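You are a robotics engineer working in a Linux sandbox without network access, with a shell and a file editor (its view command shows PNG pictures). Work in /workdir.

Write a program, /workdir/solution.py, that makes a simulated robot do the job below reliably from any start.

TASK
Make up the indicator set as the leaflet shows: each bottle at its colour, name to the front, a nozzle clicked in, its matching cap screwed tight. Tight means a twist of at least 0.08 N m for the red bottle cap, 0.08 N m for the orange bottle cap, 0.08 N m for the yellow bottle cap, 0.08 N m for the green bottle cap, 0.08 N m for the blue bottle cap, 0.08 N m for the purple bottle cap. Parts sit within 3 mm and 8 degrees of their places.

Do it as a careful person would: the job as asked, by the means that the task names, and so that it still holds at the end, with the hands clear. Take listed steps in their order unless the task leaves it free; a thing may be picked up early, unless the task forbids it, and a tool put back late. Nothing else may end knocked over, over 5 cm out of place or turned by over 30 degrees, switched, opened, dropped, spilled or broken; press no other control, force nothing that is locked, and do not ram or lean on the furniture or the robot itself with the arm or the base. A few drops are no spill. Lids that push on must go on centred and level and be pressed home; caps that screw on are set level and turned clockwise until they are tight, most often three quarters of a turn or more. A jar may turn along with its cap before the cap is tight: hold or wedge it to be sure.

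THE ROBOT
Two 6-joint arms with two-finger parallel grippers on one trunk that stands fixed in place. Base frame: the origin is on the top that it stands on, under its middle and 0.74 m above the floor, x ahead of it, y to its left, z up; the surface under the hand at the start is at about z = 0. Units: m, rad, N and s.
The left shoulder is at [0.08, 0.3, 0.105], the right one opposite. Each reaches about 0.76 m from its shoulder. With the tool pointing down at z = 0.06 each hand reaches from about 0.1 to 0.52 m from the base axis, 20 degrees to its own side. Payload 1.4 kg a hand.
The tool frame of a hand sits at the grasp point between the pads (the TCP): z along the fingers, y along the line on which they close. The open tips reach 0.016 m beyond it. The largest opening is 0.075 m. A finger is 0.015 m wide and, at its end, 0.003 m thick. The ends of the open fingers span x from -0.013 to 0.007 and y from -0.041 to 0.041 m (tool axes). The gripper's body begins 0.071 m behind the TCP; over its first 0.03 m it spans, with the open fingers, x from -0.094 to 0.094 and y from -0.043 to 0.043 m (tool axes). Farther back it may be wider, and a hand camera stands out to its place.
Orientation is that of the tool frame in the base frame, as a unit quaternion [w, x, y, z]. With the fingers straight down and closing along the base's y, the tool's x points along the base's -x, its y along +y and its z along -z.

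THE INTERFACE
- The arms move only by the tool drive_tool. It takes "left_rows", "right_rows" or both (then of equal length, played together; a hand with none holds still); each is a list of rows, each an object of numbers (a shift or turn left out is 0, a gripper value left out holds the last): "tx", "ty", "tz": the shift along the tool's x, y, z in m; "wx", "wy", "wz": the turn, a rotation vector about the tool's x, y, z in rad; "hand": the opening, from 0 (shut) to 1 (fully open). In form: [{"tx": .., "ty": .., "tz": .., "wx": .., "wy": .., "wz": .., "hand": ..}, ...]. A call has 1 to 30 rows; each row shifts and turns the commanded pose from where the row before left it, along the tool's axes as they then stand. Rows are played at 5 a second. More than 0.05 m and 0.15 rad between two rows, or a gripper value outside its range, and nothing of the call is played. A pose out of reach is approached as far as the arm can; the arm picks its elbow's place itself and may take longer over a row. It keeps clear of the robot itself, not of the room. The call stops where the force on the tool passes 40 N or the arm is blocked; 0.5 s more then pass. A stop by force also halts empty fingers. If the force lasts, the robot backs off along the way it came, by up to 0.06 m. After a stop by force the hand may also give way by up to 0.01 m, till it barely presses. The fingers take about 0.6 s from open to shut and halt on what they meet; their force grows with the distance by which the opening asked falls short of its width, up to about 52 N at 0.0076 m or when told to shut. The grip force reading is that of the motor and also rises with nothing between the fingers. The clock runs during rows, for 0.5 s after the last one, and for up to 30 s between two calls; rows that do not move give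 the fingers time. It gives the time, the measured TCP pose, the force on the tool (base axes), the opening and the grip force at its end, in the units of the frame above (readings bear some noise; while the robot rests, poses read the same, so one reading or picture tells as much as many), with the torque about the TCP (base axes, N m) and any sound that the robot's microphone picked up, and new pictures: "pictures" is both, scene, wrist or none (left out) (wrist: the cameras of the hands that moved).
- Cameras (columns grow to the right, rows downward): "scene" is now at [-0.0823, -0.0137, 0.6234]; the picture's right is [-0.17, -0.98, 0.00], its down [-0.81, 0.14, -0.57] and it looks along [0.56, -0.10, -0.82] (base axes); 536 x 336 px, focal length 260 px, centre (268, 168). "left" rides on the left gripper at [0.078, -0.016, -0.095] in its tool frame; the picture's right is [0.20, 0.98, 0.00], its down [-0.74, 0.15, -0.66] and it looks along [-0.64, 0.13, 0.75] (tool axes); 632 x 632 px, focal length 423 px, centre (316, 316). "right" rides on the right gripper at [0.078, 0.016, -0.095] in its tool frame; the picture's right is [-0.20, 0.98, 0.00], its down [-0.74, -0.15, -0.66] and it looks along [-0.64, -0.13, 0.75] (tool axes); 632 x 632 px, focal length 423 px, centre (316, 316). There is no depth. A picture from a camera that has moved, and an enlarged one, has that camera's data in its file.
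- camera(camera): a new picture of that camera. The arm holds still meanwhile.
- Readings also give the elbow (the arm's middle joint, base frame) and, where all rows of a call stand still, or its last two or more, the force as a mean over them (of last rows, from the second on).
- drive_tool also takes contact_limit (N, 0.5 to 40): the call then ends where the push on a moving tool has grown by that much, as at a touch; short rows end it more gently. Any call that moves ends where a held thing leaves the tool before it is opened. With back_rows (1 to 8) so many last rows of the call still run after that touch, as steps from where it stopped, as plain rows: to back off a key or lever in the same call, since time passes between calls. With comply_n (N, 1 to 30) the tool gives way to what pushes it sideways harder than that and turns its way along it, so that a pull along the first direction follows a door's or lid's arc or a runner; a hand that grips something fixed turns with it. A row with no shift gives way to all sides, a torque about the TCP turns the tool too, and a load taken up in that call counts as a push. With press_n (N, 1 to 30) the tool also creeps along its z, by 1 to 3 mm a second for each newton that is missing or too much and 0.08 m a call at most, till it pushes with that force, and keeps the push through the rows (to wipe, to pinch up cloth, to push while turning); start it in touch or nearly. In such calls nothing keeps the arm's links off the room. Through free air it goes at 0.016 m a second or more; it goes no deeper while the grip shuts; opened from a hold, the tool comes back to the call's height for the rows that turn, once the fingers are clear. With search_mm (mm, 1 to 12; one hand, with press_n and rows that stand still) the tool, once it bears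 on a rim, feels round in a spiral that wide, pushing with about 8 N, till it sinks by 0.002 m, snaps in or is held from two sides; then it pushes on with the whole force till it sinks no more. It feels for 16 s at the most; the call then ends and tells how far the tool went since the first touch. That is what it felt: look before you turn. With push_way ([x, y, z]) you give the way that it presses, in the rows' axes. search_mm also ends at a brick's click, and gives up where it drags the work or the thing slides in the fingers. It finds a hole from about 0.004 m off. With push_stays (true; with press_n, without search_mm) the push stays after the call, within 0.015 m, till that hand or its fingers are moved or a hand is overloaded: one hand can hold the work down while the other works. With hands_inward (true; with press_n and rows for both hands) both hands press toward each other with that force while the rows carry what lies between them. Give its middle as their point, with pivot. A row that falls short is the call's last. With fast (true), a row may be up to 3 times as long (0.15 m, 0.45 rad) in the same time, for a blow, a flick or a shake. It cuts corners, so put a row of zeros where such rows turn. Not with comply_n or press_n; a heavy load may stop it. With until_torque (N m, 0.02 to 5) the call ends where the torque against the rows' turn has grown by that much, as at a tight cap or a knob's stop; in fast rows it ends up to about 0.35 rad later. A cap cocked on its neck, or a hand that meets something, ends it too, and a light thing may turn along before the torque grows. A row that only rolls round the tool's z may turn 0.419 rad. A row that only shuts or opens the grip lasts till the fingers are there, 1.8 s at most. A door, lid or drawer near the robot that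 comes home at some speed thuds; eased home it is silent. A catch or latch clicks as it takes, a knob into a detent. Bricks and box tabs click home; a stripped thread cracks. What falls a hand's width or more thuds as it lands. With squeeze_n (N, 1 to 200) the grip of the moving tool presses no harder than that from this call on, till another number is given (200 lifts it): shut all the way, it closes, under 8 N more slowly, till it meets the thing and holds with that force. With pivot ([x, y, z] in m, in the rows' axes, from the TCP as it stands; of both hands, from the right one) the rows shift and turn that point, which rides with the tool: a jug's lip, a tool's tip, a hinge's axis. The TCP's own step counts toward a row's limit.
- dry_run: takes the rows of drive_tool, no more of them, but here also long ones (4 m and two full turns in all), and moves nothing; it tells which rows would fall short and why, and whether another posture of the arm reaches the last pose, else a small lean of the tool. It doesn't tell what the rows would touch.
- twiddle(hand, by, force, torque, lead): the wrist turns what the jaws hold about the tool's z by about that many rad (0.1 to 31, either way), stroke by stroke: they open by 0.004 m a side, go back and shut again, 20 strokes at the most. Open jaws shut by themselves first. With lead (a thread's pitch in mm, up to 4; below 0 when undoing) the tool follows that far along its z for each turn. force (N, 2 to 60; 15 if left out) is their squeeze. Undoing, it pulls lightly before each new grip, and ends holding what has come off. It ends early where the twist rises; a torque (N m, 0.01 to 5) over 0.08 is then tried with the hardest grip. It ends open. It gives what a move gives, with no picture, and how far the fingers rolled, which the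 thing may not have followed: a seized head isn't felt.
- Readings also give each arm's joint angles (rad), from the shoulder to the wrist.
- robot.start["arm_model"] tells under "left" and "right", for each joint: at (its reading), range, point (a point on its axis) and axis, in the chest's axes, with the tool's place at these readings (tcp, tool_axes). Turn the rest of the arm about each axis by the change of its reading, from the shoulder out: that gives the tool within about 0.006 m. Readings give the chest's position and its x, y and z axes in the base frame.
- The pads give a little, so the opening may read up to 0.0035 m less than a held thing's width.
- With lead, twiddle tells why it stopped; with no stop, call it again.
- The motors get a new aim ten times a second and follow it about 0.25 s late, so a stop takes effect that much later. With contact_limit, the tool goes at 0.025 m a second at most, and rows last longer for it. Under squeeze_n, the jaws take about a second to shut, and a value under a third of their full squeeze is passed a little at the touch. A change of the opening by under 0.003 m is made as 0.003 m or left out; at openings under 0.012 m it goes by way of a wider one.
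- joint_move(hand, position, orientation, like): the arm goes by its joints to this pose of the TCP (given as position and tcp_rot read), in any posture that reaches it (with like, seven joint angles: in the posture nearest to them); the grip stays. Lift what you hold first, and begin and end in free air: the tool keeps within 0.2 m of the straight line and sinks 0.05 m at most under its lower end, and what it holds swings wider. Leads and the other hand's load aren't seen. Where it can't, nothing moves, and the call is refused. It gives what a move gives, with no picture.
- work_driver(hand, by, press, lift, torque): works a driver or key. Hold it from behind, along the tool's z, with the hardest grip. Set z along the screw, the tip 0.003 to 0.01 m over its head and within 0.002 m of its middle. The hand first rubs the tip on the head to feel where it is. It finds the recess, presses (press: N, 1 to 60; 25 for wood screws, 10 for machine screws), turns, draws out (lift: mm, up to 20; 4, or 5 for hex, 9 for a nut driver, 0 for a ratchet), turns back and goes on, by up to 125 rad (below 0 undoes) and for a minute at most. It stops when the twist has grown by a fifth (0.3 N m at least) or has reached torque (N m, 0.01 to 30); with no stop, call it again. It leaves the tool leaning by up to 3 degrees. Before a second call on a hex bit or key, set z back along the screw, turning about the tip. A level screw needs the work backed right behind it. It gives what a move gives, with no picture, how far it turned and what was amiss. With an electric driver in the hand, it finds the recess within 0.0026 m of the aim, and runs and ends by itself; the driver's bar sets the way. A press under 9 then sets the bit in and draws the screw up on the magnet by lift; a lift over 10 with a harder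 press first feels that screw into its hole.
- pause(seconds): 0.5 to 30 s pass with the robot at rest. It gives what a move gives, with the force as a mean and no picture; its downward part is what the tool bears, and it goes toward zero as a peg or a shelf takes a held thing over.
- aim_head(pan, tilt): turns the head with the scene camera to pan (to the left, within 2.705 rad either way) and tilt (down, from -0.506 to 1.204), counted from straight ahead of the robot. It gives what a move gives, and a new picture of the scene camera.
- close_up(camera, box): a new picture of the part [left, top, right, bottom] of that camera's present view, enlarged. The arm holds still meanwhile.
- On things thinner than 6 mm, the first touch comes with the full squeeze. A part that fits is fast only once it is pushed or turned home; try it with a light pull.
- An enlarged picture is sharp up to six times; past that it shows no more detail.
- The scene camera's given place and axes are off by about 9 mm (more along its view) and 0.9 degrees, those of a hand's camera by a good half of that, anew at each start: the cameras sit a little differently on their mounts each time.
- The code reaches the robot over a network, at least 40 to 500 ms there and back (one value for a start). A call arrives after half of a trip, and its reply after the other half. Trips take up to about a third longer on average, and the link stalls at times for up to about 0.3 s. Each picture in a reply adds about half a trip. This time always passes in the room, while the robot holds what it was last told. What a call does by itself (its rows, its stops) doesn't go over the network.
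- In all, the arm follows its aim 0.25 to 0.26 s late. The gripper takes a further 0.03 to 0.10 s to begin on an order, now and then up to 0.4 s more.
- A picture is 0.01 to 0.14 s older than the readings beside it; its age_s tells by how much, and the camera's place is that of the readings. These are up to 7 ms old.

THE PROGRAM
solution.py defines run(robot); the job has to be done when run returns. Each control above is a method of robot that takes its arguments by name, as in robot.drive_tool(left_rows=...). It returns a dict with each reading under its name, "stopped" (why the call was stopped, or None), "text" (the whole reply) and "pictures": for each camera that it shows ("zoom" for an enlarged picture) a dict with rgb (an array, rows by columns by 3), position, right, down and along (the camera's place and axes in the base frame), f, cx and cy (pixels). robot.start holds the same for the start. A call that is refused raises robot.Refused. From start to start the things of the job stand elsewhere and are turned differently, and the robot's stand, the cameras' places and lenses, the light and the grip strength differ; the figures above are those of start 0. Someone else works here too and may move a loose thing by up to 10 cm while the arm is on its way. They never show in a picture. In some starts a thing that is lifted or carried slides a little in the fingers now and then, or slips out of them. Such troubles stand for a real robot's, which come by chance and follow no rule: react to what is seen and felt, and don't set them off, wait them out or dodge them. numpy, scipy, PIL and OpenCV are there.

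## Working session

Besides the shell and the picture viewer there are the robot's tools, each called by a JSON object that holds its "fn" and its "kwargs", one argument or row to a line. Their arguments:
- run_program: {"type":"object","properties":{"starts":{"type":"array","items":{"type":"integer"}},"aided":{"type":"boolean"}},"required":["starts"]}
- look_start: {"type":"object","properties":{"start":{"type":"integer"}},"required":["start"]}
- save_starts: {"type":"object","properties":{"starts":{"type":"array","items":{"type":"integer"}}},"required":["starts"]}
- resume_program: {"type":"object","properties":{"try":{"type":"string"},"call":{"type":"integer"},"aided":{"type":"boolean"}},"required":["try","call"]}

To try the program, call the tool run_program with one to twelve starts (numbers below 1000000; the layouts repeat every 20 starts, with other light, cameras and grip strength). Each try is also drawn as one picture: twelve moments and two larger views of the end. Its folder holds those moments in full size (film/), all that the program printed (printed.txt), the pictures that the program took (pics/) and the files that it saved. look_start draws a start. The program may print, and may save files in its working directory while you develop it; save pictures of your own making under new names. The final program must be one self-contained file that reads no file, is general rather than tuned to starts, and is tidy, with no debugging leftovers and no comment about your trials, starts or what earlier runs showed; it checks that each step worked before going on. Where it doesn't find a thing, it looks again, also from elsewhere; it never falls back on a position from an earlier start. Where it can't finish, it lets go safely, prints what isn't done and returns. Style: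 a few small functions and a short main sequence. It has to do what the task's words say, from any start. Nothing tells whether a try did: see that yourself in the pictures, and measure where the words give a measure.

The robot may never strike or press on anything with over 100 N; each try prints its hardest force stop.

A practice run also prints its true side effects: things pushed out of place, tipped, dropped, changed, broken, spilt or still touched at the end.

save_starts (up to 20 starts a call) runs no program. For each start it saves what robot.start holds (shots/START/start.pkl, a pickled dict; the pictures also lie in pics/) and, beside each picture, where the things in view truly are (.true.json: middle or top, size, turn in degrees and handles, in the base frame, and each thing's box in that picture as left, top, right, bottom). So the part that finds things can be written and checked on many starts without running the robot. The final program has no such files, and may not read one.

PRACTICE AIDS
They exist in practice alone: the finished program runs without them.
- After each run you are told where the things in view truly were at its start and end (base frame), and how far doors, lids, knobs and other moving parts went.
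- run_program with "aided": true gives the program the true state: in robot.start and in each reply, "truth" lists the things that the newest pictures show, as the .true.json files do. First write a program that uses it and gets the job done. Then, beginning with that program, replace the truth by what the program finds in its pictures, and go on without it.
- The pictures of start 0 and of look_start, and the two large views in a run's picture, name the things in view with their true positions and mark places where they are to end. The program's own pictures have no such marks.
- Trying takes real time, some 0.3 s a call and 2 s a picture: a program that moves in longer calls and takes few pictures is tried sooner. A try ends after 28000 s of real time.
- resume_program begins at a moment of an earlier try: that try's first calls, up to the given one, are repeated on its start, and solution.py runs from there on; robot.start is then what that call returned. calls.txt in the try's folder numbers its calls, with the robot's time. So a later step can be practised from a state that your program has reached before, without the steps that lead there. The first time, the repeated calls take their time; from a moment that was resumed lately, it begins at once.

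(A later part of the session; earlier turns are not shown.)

{"fn": "run_program", "kwargs": {
  "starts": [120,123,124,126,128,130,131,136,138,125,137,129]
}}

```text
start 120: the program ran to its end; ended at 1744 s after 855 calls; force stops 0; side effects: none; picture: runs/045_start120/film.png
truly, at the start (base frame, m): red dropper bottle middle [0.351, 0.166, 0.038], turned -161.0 degrees; orange dropper bottle middle [0.151, 0.127, 0.038], turned -91.0 degrees; yellow dropper bottle middle [0.416, 0.215, 0.038], turned -77.0 degrees; green dropper bottle middle [0.165, 0.272, 0.038], turned -65.0 degrees; blue dropper bottle middle [0.467, 0.047, 0.038], turned -82.0 degrees; purple dropper bottle middle [0.284, 0.093, 0.038], turned -66.0 degrees; red bottle cap middle [0.176, -0.466, 0.02], turned -98.0 degrees; dropper nozzle middle [0.326, -0.278, 0.024], turned -93.0 degrees; dropper nozzle middle [0.324, -0.323, 0.024], turned -93.0 degrees; purple bottle cap middle [0.369, -0.417, 0.013], turned 86.0 degrees; leaflet middle [0.516, -0.205, 0.133], turned -93.0 degrees; nozzle block middle [0.33, -0.21, 0.008], turned -93.0 degrees
truly, at the end (base frame, m): red dropper bottle middle [0.23, -0.017, 0.043], turned -88.0 degrees; orange dropper bottle middle [0.23, -0.075, 0.043], turned -90.0 degrees; yellow dropper bottle middle [0.23, -0.133, 0.043], turned -88.0 degrees; green dropper bottle middle [0.23, -0.191, 0.043], turned -90.0 degrees; blue dropper bottle middle [0.23, -0.249, 0.043], turned -92.0 degrees; purple dropper bottle middle [0.23, -0.307, 0.043], turned -89.0 degrees; dropper nozzle middle [0.23, -0.307, 0.089], turned -119.0 degrees; red bottle cap middle [0.23, -0.017, 0.089], turned -48.0 degrees; dropper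 nozzle middle [0.23, -0.249, 0.089], turned -105.0 degrees; orange bottle cap middle [0.23, -0.075, 0.089], turned -38.0 degrees; dropper nozzle middle [0.23, -0.017, 0.089], turned -135.0 degrees; yellow bottle cap middle [0.23, -0.133, 0.089], turned -92.0 degrees; dropper nozzle middle [0.23, -0.133, 0.089], turned -58.0 degrees; green bottle cap middle [0.23, -0.191, 0.089], turned -151.0 degrees; dropper nozzle middle [0.23, -0.075, 0.089], turned -63.0 degrees; blue bottle cap middle [0.23, -0.249, 0.089], turned -89.0 degrees
Trouble at yellow: the right arm was stopped on its way.
The indicator set is made up.
calls 855 clock 1743.5 real 2297 cpu 235

start 123: the program ran to its end; ended at 1471 s after 742 calls; force stops 0; side effects: none; picture: runs/045_start123/film.png
truly, at the start (base frame, m): red dropper bottle middle [0.367, 0.215, 0.038], turned -99.0 degrees; orange dropper bottle middle [0.248, 0.148, 0.038], turned 143.0 degrees; yellow dropper bottle middle [0.451, 0.322, 0.038], turned -64.0 degrees; green dropper bottle middle [0.182, 0.239, 0.038], turned -88.0 degrees; blue dropper bottle middle [0.51, 0.08, 0.038], turned 134.0 degrees; purple dropper bottle middle [0.363, 0.109, 0.038], turned -68.0 degrees; orange bottle cap middle [0.392, -0.451, 0.013], turned 121.0 degrees; yellow bottle cap middle [0.232, -0.308, 0.02], turned -106.0 degrees; dropper nozzle middle [0.409, -0.176, 0.024], turned -91.0 degrees; green bottle cap middle [0.47, -0.506, 0.02], turned -116.0 degrees; dropper nozzle middle [0.409, -0.221, 0.024], turned -91.0 degrees; blue bottle cap middle [0.303, -0.41, 0.013], turned -173.0 degrees; dropper nozzle middle [0.408, -0.266, 0.024], turned -91.0 degrees; purple bottle cap middle [0.421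, -0.343, 0.02], turned -115.0 degrees; leaflet middle [0.562, -0.238, 0.133], turned -87.0 degrees; nozzle block middle [0.41, -0.154, 0.008], turned -91.0 degrees
truly, at the end (base frame, m): red dropper bottle middle [0.28, 0.033, 0.043], turned -90.0 degrees; orange dropper bottle middle [0.28, -0.025, 0.043], turned -88.0 degrees; yellow dropper bottle middle [0.28, -0.083, 0.043], turned -91.0 degrees; green dropper bottle middle [0.28, -0.141, 0.043], turned -89.0 degrees; blue dropper bottle middle [0.28, -0.199, 0.043], turned -90.0 degrees; purple dropper bottle middle [0.28, -0.257, 0.043], turned -89.0 degrees; dropper nozzle middle [0.28, 0.033, 0.088], turned 106.0 degrees; red bottle cap middle [0.28, 0.033, 0.089], turned 25.0 degrees; dropper nozzle middle [0.28, -0.199, 0.088], turned -18.0 degrees; orange bottle cap middle [0.28, -0.025, 0.089], turned 123.0 degrees; dropper nozzle middle [0.28, -0.257, 0.089], turned -151.0 degrees; yellow bottle cap middle [0.28, -0.083, 0.089], turned -48.0 degrees; dropper nozzle middle [0.28, -0.025, 0.089], turned -58.0 degrees; green bottle cap middle [0.28, -0.141, 0.089], turned -11.0 degrees; dropper nozzle middle [0.28, -0.141, 0.089], turned -15.0 degrees; blue bottle cap middle [0.28, -0.199, 0.089], turned -4.0 degrees
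Trouble at green: the fingers have met something on their way to the green cap.
The indicator set is made up.
calls 742 clock 1470.5 real 2072 cpu 142

start 124: the program ran to its end; ended at 1605 s after 722 calls; force stops 0; side effects: none; picture: runs/045_start124/film.png
truly, at the start (base frame, m): red dropper bottle middle [0.462, 0.232, 0.038], turned -84.0 degrees; orange dropper bottle middle [0.254, 0.213, 0.038], turned -93.0 degrees; yellow dropper bottle middle [0.377, 0.348, 0.038], turned -62.0 degrees; green dropper bottle middle [0.266, 0.402, 0.038], turned 66.0 degrees; blue dropper bottle middle [0.312, 0.202, 0.038], turned -84.0 degrees; purple dropper bottle middle [0.353, 0.29, 0.038], turned -114.0 degrees; dropper nozzle middle [0.399, 0.097, 0.008], turned 159.0 degrees; orange bottle cap middle [0.411, -0.386, 0.02], turned -94.0 degrees; yellow bottle cap middle [0.279, -0.307, 0.013], turned -129.0 degrees; dropper nozzle middle [0.396, -0.218, 0.008], turned -40.0 degrees; purple bottle cap middle [0.34, -0.272, 0.02], turned -85.0 degrees; leaflet middle [0.554, -0.141, 0.133], turned -90.0 degrees; nozzle block middle [0.4, -0.062, 0.008], turned -90.0 degrees
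truly, at the end (base frame, m): red dropper bottle middle [0.28, 0.083, 0.043], turned -91.0 degrees; orange dropper bottle middle [0.28, 0.025, 0.043], turned -91.0 degrees; yellow dropper bottle middle [0.28, -0.033, 0.043], turned -90.0 degrees; green dropper bottle middle [0.28, -0.091, 0.043], turned -88.0 degrees; blue dropper bottle middle [0.28, -0.149, 0.043], turned -92.0 degrees; purple dropper bottle middle [0.28, -0.207, 0.043], turned -90.0 degrees; dropper nozzle middle [0.28, 0.025, 0.088], turned 139.0 degrees; red bottle cap middle [0.28, 0.083, 0.089], turned 67.0 degrees; dropper nozzle middle [0.28, 0.083, 0.089], turned -90.0 degrees; orange bottle cap middle [0.28, 0.025, 0.089], turned -8.0 degrees; dropper nozzle middle [0.28, -0.091, 0.088], turned 2.0 degrees; yellow bottle cap middle [0.28, -0.033, 0.089], turned 152.0 degrees; dropper nozzle middle [0.28, -0.149, 0.089], turned -2.0 degrees; green bottle cap middle [0.28, -0.091, 0.089], turned -52.0 degrees; dropper nozzle middle [0.28, -0.207, 0.089], turned -136.0 degrees; blue bottle cap middle [0.28, -0.149, 0.089], turned 180.0 degrees
The indicator set is made up.
calls 722 clock 1605.1 real 2036 cpu 143

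start 126: the program ran to its end; ended at 1483 s after 776 calls; force stops 0; side effects: none; picture: runs/045_start126/film.png
truly, at the start (base frame, m): red dropper bottle middle [0.482, 0.264, 0.038], turned -52.0 degrees; orange dropper bottle middle [0.331, 0.195, 0.038], turned -155.0 degrees; yellow dropper bottle middle [0.39, 0.368, 0.038], turned 65.0 degrees; green dropper bottle middle [0.424, 0.281, 0.038], turned -77.0 degrees; blue dropper bottle middle [0.396, 0.189, 0.038], turned -26.0 degrees; purple dropper bottle middle [0.324, 0.257, 0.038], turned -94.0 degrees; red bottle cap middle [0.248, -0.382, 0.02], turned -122.0 degrees; orange bottle cap middle [0.308, -0.459, 0.02], turned -69.0 degrees; yellow bottle cap middle [0.331, -0.31, 0.02], turned -59.0 degrees; green bottle cap middle [0.385, -0.459, 0.02], turned -85.0 degrees; blue bottle cap middle [0.333, -0.366, 0.02], turned -70.0 degrees; dropper nozzle middle [0.394, -0.246, 0.008], turned -4.0 degrees; purple bottle cap middle [0.38, -0.316, 0.013], turned -99.0 degrees; nozzle block middle [0.348, 0.017, 0.008], turned -90.0 degrees; leaflet middle [0.571, -0.015, 0.133], turned -82.0 degrees
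truly, at the end (base frame, m): red dropper bottle middle [0.28, 0.083, 0.043], turned -90.0 degrees; orange dropper bottle middle [0.28, 0.025, 0.043], turned -88.0 degrees; yellow dropper bottle middle [0.28, -0.033, 0.043], turned -90.0 degrees; green dropper bottle middle [0.28, -0.091, 0.043], turned -88.0 degrees; blue dropper bottle middle [0.28, -0.149, 0.043], turned -88.0 degrees; purple dropper bottle middle [0.28, -0.207, 0.043], turned -88.0 degrees; dropper nozzle middle [0.28, 0.083, 0.089], turned -105.0 degrees; red bottle cap middle [0.28, 0.083, 0.089], turned -47.0 degrees; dropper nozzle middle [0.28, 0.025, 0.089], turned -43.0 degrees; orange bottle cap middle [0.28, 0.025, 0.089], turned 23.0 degrees; dropper nozzle middle [0.28, -0.207, 0.089], turned -112.0 degrees; yellow bottle cap middle [0.28, -0.033, 0.089], turned -27.0 degrees; dropper nozzle middle [0.28, -0.149, 0.089], turned -91.0 degrees; green bottle cap middle [0.28, -0.091, 0.089], turned -83.0 degrees; dropper nozzle middle [0.28, -0.091, 0.089], turned -90.0 degrees; blue bottle cap middle [0.28, -0.149, 0.089], turned -53.0 degrees
Trouble at yellow: the nozzle lies otherwise than it seemed.
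Trouble at yellow: the nozzle lies otherwise than it seemed.
The indicator set is made up.
calls 776 clock 1482.5 real 2003 cpu 187

start 128: the program ran to its end; ended at 1418 s after 732 calls; force stops 0; side effects: none; picture: runs/045_start128/film.png
truly, at the start (base frame, m): red dropper bottle middle [0.505, 0.169, 0.038], turned -69.0 degrees; orange dropper bottle middle [0.193, 0.09, 0.038], turned -114.0 degrees; yellow dropper bottle middle [0.274, 0.393, 0.038], turned -97.0 degrees; green dropper bottle middle [0.202, 0.322, 0.038], turned -67.0 degrees; blue dropper bottle middle [0.369, 0.248, 0.038], turned -104.0 degrees; purple dropper bottle middle [0.229, 0.244, 0.038], turned -102.0 degrees; dropper nozzle middle [0.331, 0.043, 0.024], turned -89.0 degrees; orange bottle cap middle [0.431, -0.408, 0.02], turned -97.0 degrees; yellow bottle cap middle [0.21, -0.328, 0.02], turned -120.0 degrees; dropper nozzle middle [0.334, -0.092, 0.024], turned -89.0 degrees; dropper nozzle middle [0.335, -0.137, 0.024], turned -89.0 degrees; blue bottle cap middle [0.283, -0.305, 0.02], turned -110.0 degrees; dropper nozzle middle [0.401, -0.222, 0.008], turned 15.0 degrees; purple bottle cap middle [0.428, -0.322, 0.02], turned -77.0 degrees; leaflet middle [0.582, -0.16, 0.133], turned -93.0 degrees; nozzle block middle [0.333, -0.07, 0.008], turned -89.0 degrees
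truly, at the end (base frame, m): red dropper bottle middle [0.28, 0.083, 0.043], turned -90.0 degrees; orange dropper bottle middle [0.28, 0.025, 0.043], turned -88.0 degrees; yellow dropper bottle middle [0.28, -0.033, 0.043], turned -88.0 degrees; green dropper bottle middle [0.28, -0.091, 0.043], turned -88.0 degrees; blue dropper bottle middle [0.28, -0.149, 0.043], turned -89.0 degrees; purple dropper bottle middle [0.28, -0.207, 0.043], turned -88.0 degrees; red bottle cap middle [0.28, 0.083, 0.089], turned 21.0 degrees; dropper nozzle middle [0.28, -0.207, 0.089], turned -73.0 degrees; orange bottle cap middle [0.28, 0.025, 0.089], turned -112.0 degrees; dropper nozzle middle [0.28, -0.149, 0.089], turned -88.0 degrees; yellow bottle cap middle [0.28, -0.033, 0.089], turned -74.0 degrees; dropper nozzle middle [0.28, -0.091, 0.089], turned -89.0 degrees; green bottle cap middle [0.28, -0.091, 0.089], turned -10.0 degrees; dropper nozzle middle [0.28, -0.033, 0.089], turned -118.0 degrees; blue bottle cap middle [0.28, -0.149, 0.089], turned -95.0 degrees; dropper nozzle middle [0.28, 0.025, 0.088], turned -85.0 degrees
Trouble at red: the nozzle does not go into its place.
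The indicator set is made up.
calls 732 clock 1418.1 real 1958 cpu 143

start 130: the program ran to its end; ended at 1754 s after 871 calls; force stops 0; side effects: none; picture: runs/045_start130/film.png
truly, at the start (base frame, m): red dropper bottle middle [0.354, 0.223, 0.038], turned 130.0 degrees; orange dropper bottle middle [0.182, 0.183, 0.038], turned -73.0 degrees; yellow dropper bottle middle [0.4, 0.283, 0.038], turned -86.0 degrees; green dropper bottle middle [0.222, 0.279, 0.038], turned -90.0 degrees; blue dropper bottle middle [0.317, 0.154, 0.038], turned -112.0 degrees; purple dropper bottle middle [0.255, 0.224, 0.038], turned -93.0 degrees; dropper nozzle middle [0.377, 0.081, 0.008], turned -35.0 degrees; red bottle cap middle [0.143, -0.527, 0.02], turned -71.0 degrees; orange bottle cap middle [0.49, -0.302, 0.02], turned -68.0 degrees; yellow bottle cap middle [0.167, -0.237, 0.02], turned -90.0 degrees; green bottle cap middle [0.418, -0.382, 0.013], turned 140.0 degrees; blue bottle cap middle [0.155, -0.451, 0.013], turned 118.0 degrees; dropper nozzle middle [0.344, -0.261, 0.008], turned -171.0 degrees; purple bottle cap middle [0.26, -0.395, 0.02], turned -116.0 degrees; nozzle block middle [0.325, -0.057, 0.008], turned -107.0 degrees; leaflet middle [0.519, -0.004, 0.133], turned -93.0 degrees
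truly, at the end (base frame, m): red dropper bottle middle [0.23, 0.033, 0.043], turned -90.0 degrees; orange dropper bottle middle [0.23, -0.025, 0.043], turned -88.0 degrees; yellow dropper bottle middle [0.23, -0.083, 0.043], turned -89.0 degrees; green dropper bottle middle [0.23, -0.141, 0.043], turned -88.0 degrees; blue dropper bottle middle [0.23, -0.199, 0.043], turned -88.0 degrees; purple dropper bottle middle [0.23, -0.257, 0.043], turned -88.0 degrees; dropper nozzle middle [0.23, -0.025, 0.089], turned 30.0 degrees; red bottle cap middle [0.23, 0.033, 0.089], turned 63.0 degrees; dropper nozzle middle [0.23, -0.257, 0.089], turned -148.0 degrees; orange bottle cap middle [0.23, -0.025, 0.089], turned -29.0 degrees; dropper nozzle middle [0.23, -0.199, 0.089], turned -118.0 degrees; yellow bottle cap middle [0.23, -0.083, 0.089], turned -180.0 degrees; dropper nozzle middle [0.23, -0.141, 0.089], turned -105.0 degrees; green bottle cap middle [0.23, -0.141, 0.089], turned 127.0 degrees; dropper nozzle middle [0.23, -0.083, 0.089], turned -103.0 degrees; blue bottle cap middle [0.23, -0.199, 0.089], turned -177.0 degrees
Trouble at red: the nozzle has slipped out of the fingers.
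The indicator set is made up.
calls 871 clock 1753.7 real 2242 cpu 175

start 131: the program ran to its end; ended at 1832 s after 796 calls; force stops 0; side effects: none; picture: runs/045_start131/film.png
truly, at the start (base frame, m): red dropper bottle middle [0.329, 0.333, 0.038], turned -117.0 degrees; orange dropper bottle middle [0.271, 0.239, 0.038], turned -19.0 degrees; yellow dropper bottle middle [0.301, 0.444, 0.038], turned 63.0 degrees; blue dropper bottle middle [0.353, 0.223, 0.038], turned -69.0 degrees; purple dropper bottle middle [0.154, 0.215, 0.038], turned -109.0 degrees; dropper nozzle middle [0.372, 0.162, 0.024], turned -96.0 degrees; orange bottle cap middle [0.253, -0.389, 0.013], turned -3.0 degrees; dropper nozzle middle [0.363, 0.072, 0.024], turned -96.0 degrees; yellow bottle cap middle [0.228, -0.282, 0.013], turned 104.0 degrees; green bottle cap middle [0.321, -0.378, 0.02], turned -120.0 degrees; blue bottle cap middle [0.175, -0.253, 0.02], turned -61.0 degrees; purple bottle cap middle [0.335, -0.271, 0.02], turned -64.0 degrees; nozzle block middle [0.361, 0.05, 0.008], turned -96.0 degrees; leaflet middle [0.52, -0.003, 0.133], turned -93.0 degrees
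truly, at the end (base frame, m): red dropper bottle middle [0.23, 0.133, 0.043], turned -90.0 degrees; orange dropper bottle middle [0.23, 0.075, 0.043], turned -89.0 degrees; yellow dropper bottle middle [0.23, 0.017, 0.043], turned -88.0 degrees; green dropper bottle middle [0.23, -0.041, 0.043], turned -88.0 degrees; blue dropper bottle middle [0.23, -0.099, 0.043], turned -92.0 degrees; purple dropper bottle middle [0.23, -0.157, 0.043], turned -88.0 degrees; dropper nozzle middle [0.23, 0.133, 0.089], turned -106.0 degrees; red bottle cap middle [0.23, 0.133, 0.089], turned -135.0 degrees; dropper nozzle middle [0.23, 0.075, 0.089], turned -118.0 degrees; orange bottle cap middle [0.23, 0.075, 0.089], turned -17.0 degrees; dropper nozzle middle [0.23, 0.017, 0.089], turned -102.0 degrees; yellow bottle cap middle [0.23, 0.017, 0.089], turned -133.0 degrees; dropper nozzle middle [0.23, -0.157, 0.089], turned -99.0 degrees; green bottle cap middle [0.23, -0.041, 0.089], turned -116.0 degrees; dropper nozzle middle [0.23, -0.099, 0.089], turned -89.0 degrees; blue bottle cap middle [0.23, -0.099, 0.089], turned -20.0 degrees
The indicator set is made up.
calls 796 clock 1832.2 real 2324 cpu 157

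start 136: the program ran to its end; ended at 1618 s after 885 calls; force stops 0; side effects: none; picture: runs/045_start136/film.png
truly, at the start (base frame, m): red dropper bottle middle [0.368, 0.139, 0.038], turned -96.0 degrees; orange dropper bottle middle [0.262, 0.063, 0.038], turned -67.0 degrees; yellow dropper bottle middle [0.27, 0.297, 0.038], turned -95.0 degrees; green dropper bottle middle [0.128, 0.225, 0.038], turned -103.0 degrees; blue dropper bottle middle [0.353, 0.088, 0.038], turned 88.0 degrees; purple dropper bottle middle [0.229, 0.13, 0.038], turned 179.0 degrees; orange bottle cap middle [0.325, -0.438, 0.02], turned -91.0 degrees; yellow bottle cap middle [0.217, -0.384, 0.02], turned -85.0 degrees; dropper nozzle middle [0.267, -0.18, 0.024], turned -91.0 degrees; dropper nozzle middle [0.266, -0.225, 0.024], turned -91.0 degrees; purple bottle cap middle [0.296, -0.332, 0.02], turned -94.0 degrees; leaflet middle [0.45, -0.185, 0.133], turned -87.0 degrees; nozzle block middle [0.269, -0.113, 0.008], turned -91.0 degrees
truly, at the end (base frame, m): red dropper bottle middle [0.18, 0.033, 0.043], turned -91.0 degrees; orange dropper bottle middle [0.18, -0.025, 0.043], turned -88.0 degrees; yellow dropper bottle middle [0.18, -0.083, 0.043], turned -88.0 degrees; green dropper bottle middle [0.18, -0.141, 0.043], turned -90.0 degrees; blue dropper bottle middle [0.18, -0.199, 0.043], turned -90.0 degrees; purple dropper bottle middle [0.18, -0.257, 0.043], turned -88.0 degrees; dropper nozzle middle [0.18, 0.033, 0.089], turned -61.0 degrees; red bottle cap middle [0.18, 0.033, 0.089], turned -44.0 degrees; dropper nozzle middle [0.181, -0.025, 0.089], turned -133.0 degrees; orange bottle cap middle [0.18, -0.025, 0.089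], turned -32.0 degrees; dropper nozzle middle [0.181, -0.141, 0.089], turned -107.0 degrees; yellow bottle cap middle [0.18, -0.083, 0.089], turned -112.0 degrees; dropper nozzle middle [0.18, -0.083, 0.089], turned -89.0 degrees; green bottle cap middle [0.18, -0.141, 0.089], turned -122.0 degrees; dropper nozzle middle [0.18, -0.258, 0.089], turned -143.0 degrees; blue bottle cap middle [0.18, -0.199, 0.089], turned -165.0 degrees
Trouble at green: the green bottle lies otherwise than it seemed.
Trouble at green: the green cap has slipped out of the fingers.
Trouble at blue: the blue cap has slipped out of the fingers.
Trouble at green: the green cap cannot be got down to the table.
The indicator set is made up.
calls 885 clock 1618.4 real 2240 cpu 155

start 138: the program ran to its end; ended at 1435 s after 705 calls; force stops 0; side effects: none; picture: runs/045_start138/film.png
truly, at the start (base frame, m): red dropper bottle middle [0.35, 0.371, 0.038], turned -79.0 degrees; orange dropper bottle middle [0.157, 0.245, 0.038], turned -87.0 degrees; yellow dropper bottle middle [0.426, 0.452, 0.038], turned -59.0 degrees; blue dropper bottle middle [0.372, 0.264, 0.038], turned -110.0 degrees; purple dropper bottle middle [0.287, 0.318, 0.038], turned -60.0 degrees; dropper nozzle middle [0.366, 0.165, 0.024], turned -90.0 degrees; red bottle cap middle [0.285, -0.401, 0.02], turned -122.0 degrees; orange bottle cap middle [0.485, -0.148, 0.02], turned -99.0 degrees; yellow bottle cap middle [0.277, -0.221, 0.013], turned 160.0 degrees; green bottle cap middle [0.424, -0.314, 0.02], turned -96.0 degrees; blue bottle cap middle [0.335, -0.276, 0.02], turned -57.0 degrees; dropper nozzle middle [0.352, -0.12, 0.008], turned 92.0 degrees; purple bottle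 cap middle [0.352, -0.2, 0.02], turned -72.0 degrees; leaflet middle [0.541, 0.122, 0.133], turned -87.0 degrees; nozzle block middle [0.367, 0.053, 0.008], turned -90.0 degrees; blue test lead middle [0.2, -0.634, 0.003]
truly, at the end (base frame, m): red dropper bottle middle [0.23, 0.183, 0.043], turned -89.0 degrees; orange dropper bottle middle [0.23, 0.125, 0.043], turned -88.0 degrees; yellow dropper bottle middle [0.23, 0.067, 0.043], turned -90.0 degrees; green dropper bottle middle [0.23, 0.009, 0.043], turned -89.0 degrees; blue dropper bottle middle [0.23, -0.049, 0.043], turned -88.0 degrees; purple dropper bottle middle [0.23, -0.107, 0.043], turned -89.0 degrees; dropper nozzle middle [0.23, 0.125, 0.089], turned -119.0 degrees; red bottle cap middle [0.23, 0.183, 0.089], turned -37.0 degrees; dropper nozzle middle [0.23, 0.067, 0.089], turned -88.0 degrees; orange bottle cap middle [0.23, 0.125, 0.089], turned -28.0 degrees; dropper nozzle middle [0.23, 0.009, 0.089], turned -72.0 degrees; yellow bottle cap middle [0.23, 0.067, 0.089], turned -45.0 degrees; dropper nozzle middle [0.23, 0.183, 0.088], turned -165.0 degrees; green bottle cap middle [0.23, 0.009, 0.089], turned -112.0 degrees; dropper nozzle middle [0.23, -0.107, 0.089], turned 1.0 degrees; blue bottle cap middle [0.23, -0.049, 0.089], turned 1.0 degrees
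Trouble at blue: the nozzle is not where it was.
The indicator set is made up.
calls 705 clock 1435.1 real 1998 cpu 129

start 125: the program ran to its end; ended at 256 s after 111 calls; force stops 0; side effects: none; picture: runs/045_start125/film.png
truly, at the start (base frame, m): red dropper bottle middle [0.453, 0.331, 0.038], turned -72.0 degrees; orange dropper bottle middle [0.194, 0.173, 0.038], turned -63.0 degrees; yellow dropper bottle middle [0.303, 0.449, 0.038], turned -76.0 degrees; green dropper bottle middle [0.216, 0.347, 0.038], turned -49.0 degrees; blue dropper bottle middle [0.376, 0.157, 0.038], turned -85.0 degrees; purple dropper bottle middle [0.418, 0.236, 0.038], turned -66.0 degrees; red bottle cap middle [0.27, -0.391, 0.02], turned -61.0 degrees; orange bottle cap middle [0.496, -0.278, 0.013], turned -120.0 degrees; yellow bottle cap middle [0.205, -0.29, 0.02], turned -110.0 degrees; green bottle cap middle [0.4, -0.37, 0.02], turned -82.0 degrees; blue bottle cap middle [0.252, -0.332, 0.02], turned -69.0 degrees; dropper nozzle middle [0.41, -0.168, 0.007], turned -123.0 degrees; purple bottle cap middle [0.353, -0.251, 0.013], turned 97.0 degrees; nozzle block middle [0.417, -0.017, 0.008], turned -89.0 degrees; leaflet middle [0.584, 0.053, 0.133], turned -99.0 degrees; blue test lead middle [0.25, -0.684, 0.003]
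truly, at the end (base frame, m): red dropper bottle middle [0.28, 0.133, 0.043], turned -90.0 degrees; orange dropper bottle middle [0.184, 0.132, 0.016], turned 55.0 degrees; yellow dropper bottle middle [0.303, 0.449, 0.038], turned -76.0 degrees; green dropper bottle middle [0.216, 0.347, 0.038], turned -49.0 degrees; blue dropper bottle middle [0.376, 0.157, 0.038], turned -85.0 degrees; purple dropper bottle middle [0.418, 0.236, 0.038], turned -66.0 degrees; red bottle cap middle [0.27, -0.391, 0.02], turned -61.0 degrees; orange bottle cap middle [0.496, -0.278, 0.013], turned -120.0 degrees; yellow bottle cap middle [0.205, -0.29, 0.02], turned -110.0 degrees; green bottle cap middle [0.4, -0.37, 0.02], turned -82.0 degrees; blue bottle cap middle [0.252, -0.332, 0.02], turned -69.0 degrees; dropper nozzle middle [0.41, -0.168, 0.007], turned -123.0 degrees; purple bottle cap middle [0.353, -0.251, 0.013], turned 97.0 degrees; nozzle block middle [0.417, -0.017, 0.008], turned -89.0 degrees; leaflet middle [0.584, 0.053, 0.133], turned -99.0 degrees; blue banana plug middle [0.107, -0.662, 0.007], turned -90.0 degrees
Trouble at orange: the orange bottle does not go into its place.
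Cannot go on: the orange bottle cannot be put down.
Not done: orange bottle, yellow bottle, green bottle, blue bottle, purple bottle, red nozzle, orange nozzle, yellow nozzle, green nozzle, blue nozzle, purple nozzle, red cap, orange cap, yellow cap, green cap, blue cap, purple cap.
calls 111 clock 256.2 real 457 cpu 40

start 137: the program ran to its end; ended at 1630 s after 776 calls; force stops 0; side effects: none; picture: runs/045_start137/film.png
truly, at the start (base frame, m): red dropper bottle middle [0.349, 0.218, 0.038], turned -79.0 degrees; orange dropper bottle middle [0.258, 0.149, 0.038], turned -115.0 degrees; yellow dropper bottle middle [0.425, 0.298, 0.038], turned -78.0 degrees; green dropper bottle middle [0.171, 0.187, 0.038], turned -63.0 degrees; blue dropper bottle middle [0.363, 0.126, 0.038], turned 163.0 degrees; purple dropper bottle middle [0.276, 0.231, 0.038], turned -116.0 degrees; red bottle cap middle [0.412, -0.399, 0.013], turned -157.0 degrees; orange bottle cap middle [0.404, -0.456, 0.02], turned -75.0 degrees; yellow bottle cap middle [0.218, -0.348, 0.013], turned -7.0 degrees; dropper nozzle middle [0.351, -0.215, 0.024], turned -74.0 degrees; blue bottle cap middle [0.203, -0.475, 0.013], turned -149.0 degrees; dropper nozzle middle [0.363, -0.259, 0.024], turned -74.0 degrees; purple bottle cap middle [0.29, -0.367, 0.02], turned -112.0 degrees; nozzle block middle [0.332, -0.15, 0.008], turned -74.0 degrees; leaflet middle [0.52, -0.109, 0.133], turned -92.0 degrees
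truly, at the end (base frame, m): red dropper bottle middle [0.23, 0.033, 0.043], turned -90.0 degrees; orange dropper bottle middle [0.23, -0.025, 0.043], turned -88.0 degrees; yellow dropper bottle middle [0.23, -0.083, 0.043], turned -89.0 degrees; green dropper bottle middle [0.23, -0.141, 0.043], turned -89.0 degrees; blue dropper bottle middle [0.23, -0.199, 0.043], turned -89.0 degrees; purple dropper bottle middle [0.23, -0.257, 0.043], turned -89.0 degrees; red bottle cap middle [0.23, 0.033, 0.089], turned 150.0 degrees; dropper nozzle middle [0.23, -0.083, 0.089], turned -74.0 degrees; orange bottle cap middle [0.23, -0.025, 0.089], turned -59.0 degrees; dropper nozzle middle [0.23, -0.199, 0.089], turned -92.0 degrees; yellow bottle cap middle [0.23, -0.083, 0.089], turned 167.0 degrees; dropper nozzle middle [0.23, -0.141, 0.089], turned -59.0 degrees; green bottle cap middle [0.23, -0.141, 0.089], turned -62.0 degrees; dropper nozzle middle [0.23, -0.257, 0.088], turned -73.0 degrees; blue bottle cap middle [0.23, -0.199, 0.089], turned 164.0 degrees; dropper nozzle middle [0.23, -0.025, 0.089], turned -28.0 degrees
Trouble at red: the nozzle cannot be gripped where it is.
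Trouble at red: the nozzle has slipped out of the fingers.
The indicator set is made up.
calls 776 clock 1629.9 real 2148 cpu 175

start 129: the program ran to its end; ended at 1410 s after 713 calls; force stops 0; side effects: none; picture: runs/045_start129/film.png
truly, at the start (base frame, m): red dropper bottle middle [0.464, 0.23, 0.038], turned -89.0 degrees; orange dropper bottle middle [0.188, 0.157, 0.038], turned -75.0 degrees; yellow dropper bottle middle [0.462, 0.153, 0.038], turned 50.0 degrees; green dropper bottle middle [0.257, 0.184, 0.038], turned 32.0 degrees; blue dropper bottle middle [0.365, 0.149, 0.038], turned -83.0 degrees; purple dropper bottle middle [0.203, 0.097, 0.038], turned -84.0 degrees; red bottle cap middle [0.295, -0.566, 0.013], turned -51.0 degrees; orange bottle cap middle [0.347, -0.322, 0.02], turned -126.0 degrees; yellow bottle cap middle [0.281, -0.381, 0.013], turned -140.0 degrees; green bottle cap middle [0.413, -0.474, 0.02], turned -110.0 degrees; dropper nozzle middle [0.449, -0.145, 0.024], turned -68.0 degrees; purple bottle cap middle [0.376, -0.405, 0.02], turned -90.0 degrees; leaflet middle [0.6, -0.161, 0.133], turned -89.0 degrees; nozzle block middle [0.406, -0.041, 0.008], turned -68.0 degrees
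truly, at the end (base frame, m): red dropper bottle middle [0.28, 0.033, 0.043], turned -90.0 degrees; orange dropper bottle middle [0.28, -0.025, 0.043], turned -90.0 degrees; yellow dropper bottle middle [0.28, -0.083, 0.043], turned -88.0 degrees; green dropper bottle middle [0.28, -0.141, 0.043], turned -88.0 degrees; blue dropper bottle middle [0.28, -0.199, 0.043], turned -89.0 degrees; purple dropper bottle middle [0.28, -0.257, 0.043], turned -88.0 degrees; dropper nozzle middle [0.28, 0.033, 0.089], turned -45.0 degrees; red bottle cap middle [0.28, 0.033, 0.089], turned -1.0 degrees; dropper nozzle middle [0.28, -0.025, 0.089], turned -76.0 degrees; orange bottle cap middle [0.28, -0.025, 0.089], turned -157.0 degrees; dropper nozzle middle [0.28, -0.141, 0.089], turned -72.0 degrees; yellow bottle cap middle [0.28, -0.083, 0.089], turned -174.0 degrees; dropper nozzle middle [0.28, -0.083, 0.089], turned -57.0 degrees; green bottle cap middle [0.28, -0.141, 0.089], turned 12.0 degrees; dropper nozzle middle [0.28, -0.257, 0.089], turned 4.0 degrees; blue bottle cap middle [0.28, -0.199, 0.089], turned -120.0 degrees
Trouble at blue: the blue cap is not where it was.
The indicator set is made up.
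calls 713 clock 1409.6 real 1910 cpu 134
```

```bash
cd /workdir && ls runs | tail -20 && cat runs/045_start125/printed.txt | tail -30 && wc -l src/*.py && cat dev/lg.sh
```

```text
036_start105
038_start105
039_start105
040_start63
041_start63
042_start63
043_start63
044_start105
045_start120
045_start123
045_start124
045_start125
045_start126
045_start128
045_start129
045_start130
045_start131
045_start136
045_start137
045_start138
Trouble at orange: the orange bottle does not go into its place.
Cannot go on: the orange bottle cannot be put down.
Not done: orange bottle, yellow bottle, green bottle, blue bottle, purple bottle, red nozzle, orange nozzle, yellow nozzle, green nozzle, blue nozzle, purple nozzle, red cap, orange cap, yellow cap, green cap, blue cap, purple cap.
calls 111 clock 256.2 real 457 cpu 40
  127 src/a_geo.py
   76 src/b_shapes.py
  257 src/c_vision.py
   62 src/d_room.py
  258 src/e_arm.py
  345 src/f_bench.py
  143 src/g_look.py
  367 src/h_carry.py
  219 src/i_steps.py
   13 src/z_main.py
 1867 total
#!/bin/sh
# lg.sh run from to [keep]
f=$(ls -d /workdir/runs/$1* | head -1)/log.txt
awk -v a=$2 -v b=$3 '{n=substr($0,2,4)+0} /^\[/{p=(n>=a&&n<=b)} p' $f | grep -v -E "${4:-calib|travel|settle|observe| lower$| bring$| release$}" | sed -E 's/^\[ *([0-9]+) +([0-9.]+) +[0-9]+\] +/\1 /; s/stopped in row/row/; s/\((left|right) hand\): //; s/the force on the tool changed.*\{/TOUCH {/; s/drive_tool //; s/call //; s/the (left|right) tool went since the first touch/went/; s/, .stops so far.: [0-9]+//; s/stop:  \{\}//; s/contact_limit/cl/' | cut -c1-${W:-220}
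```

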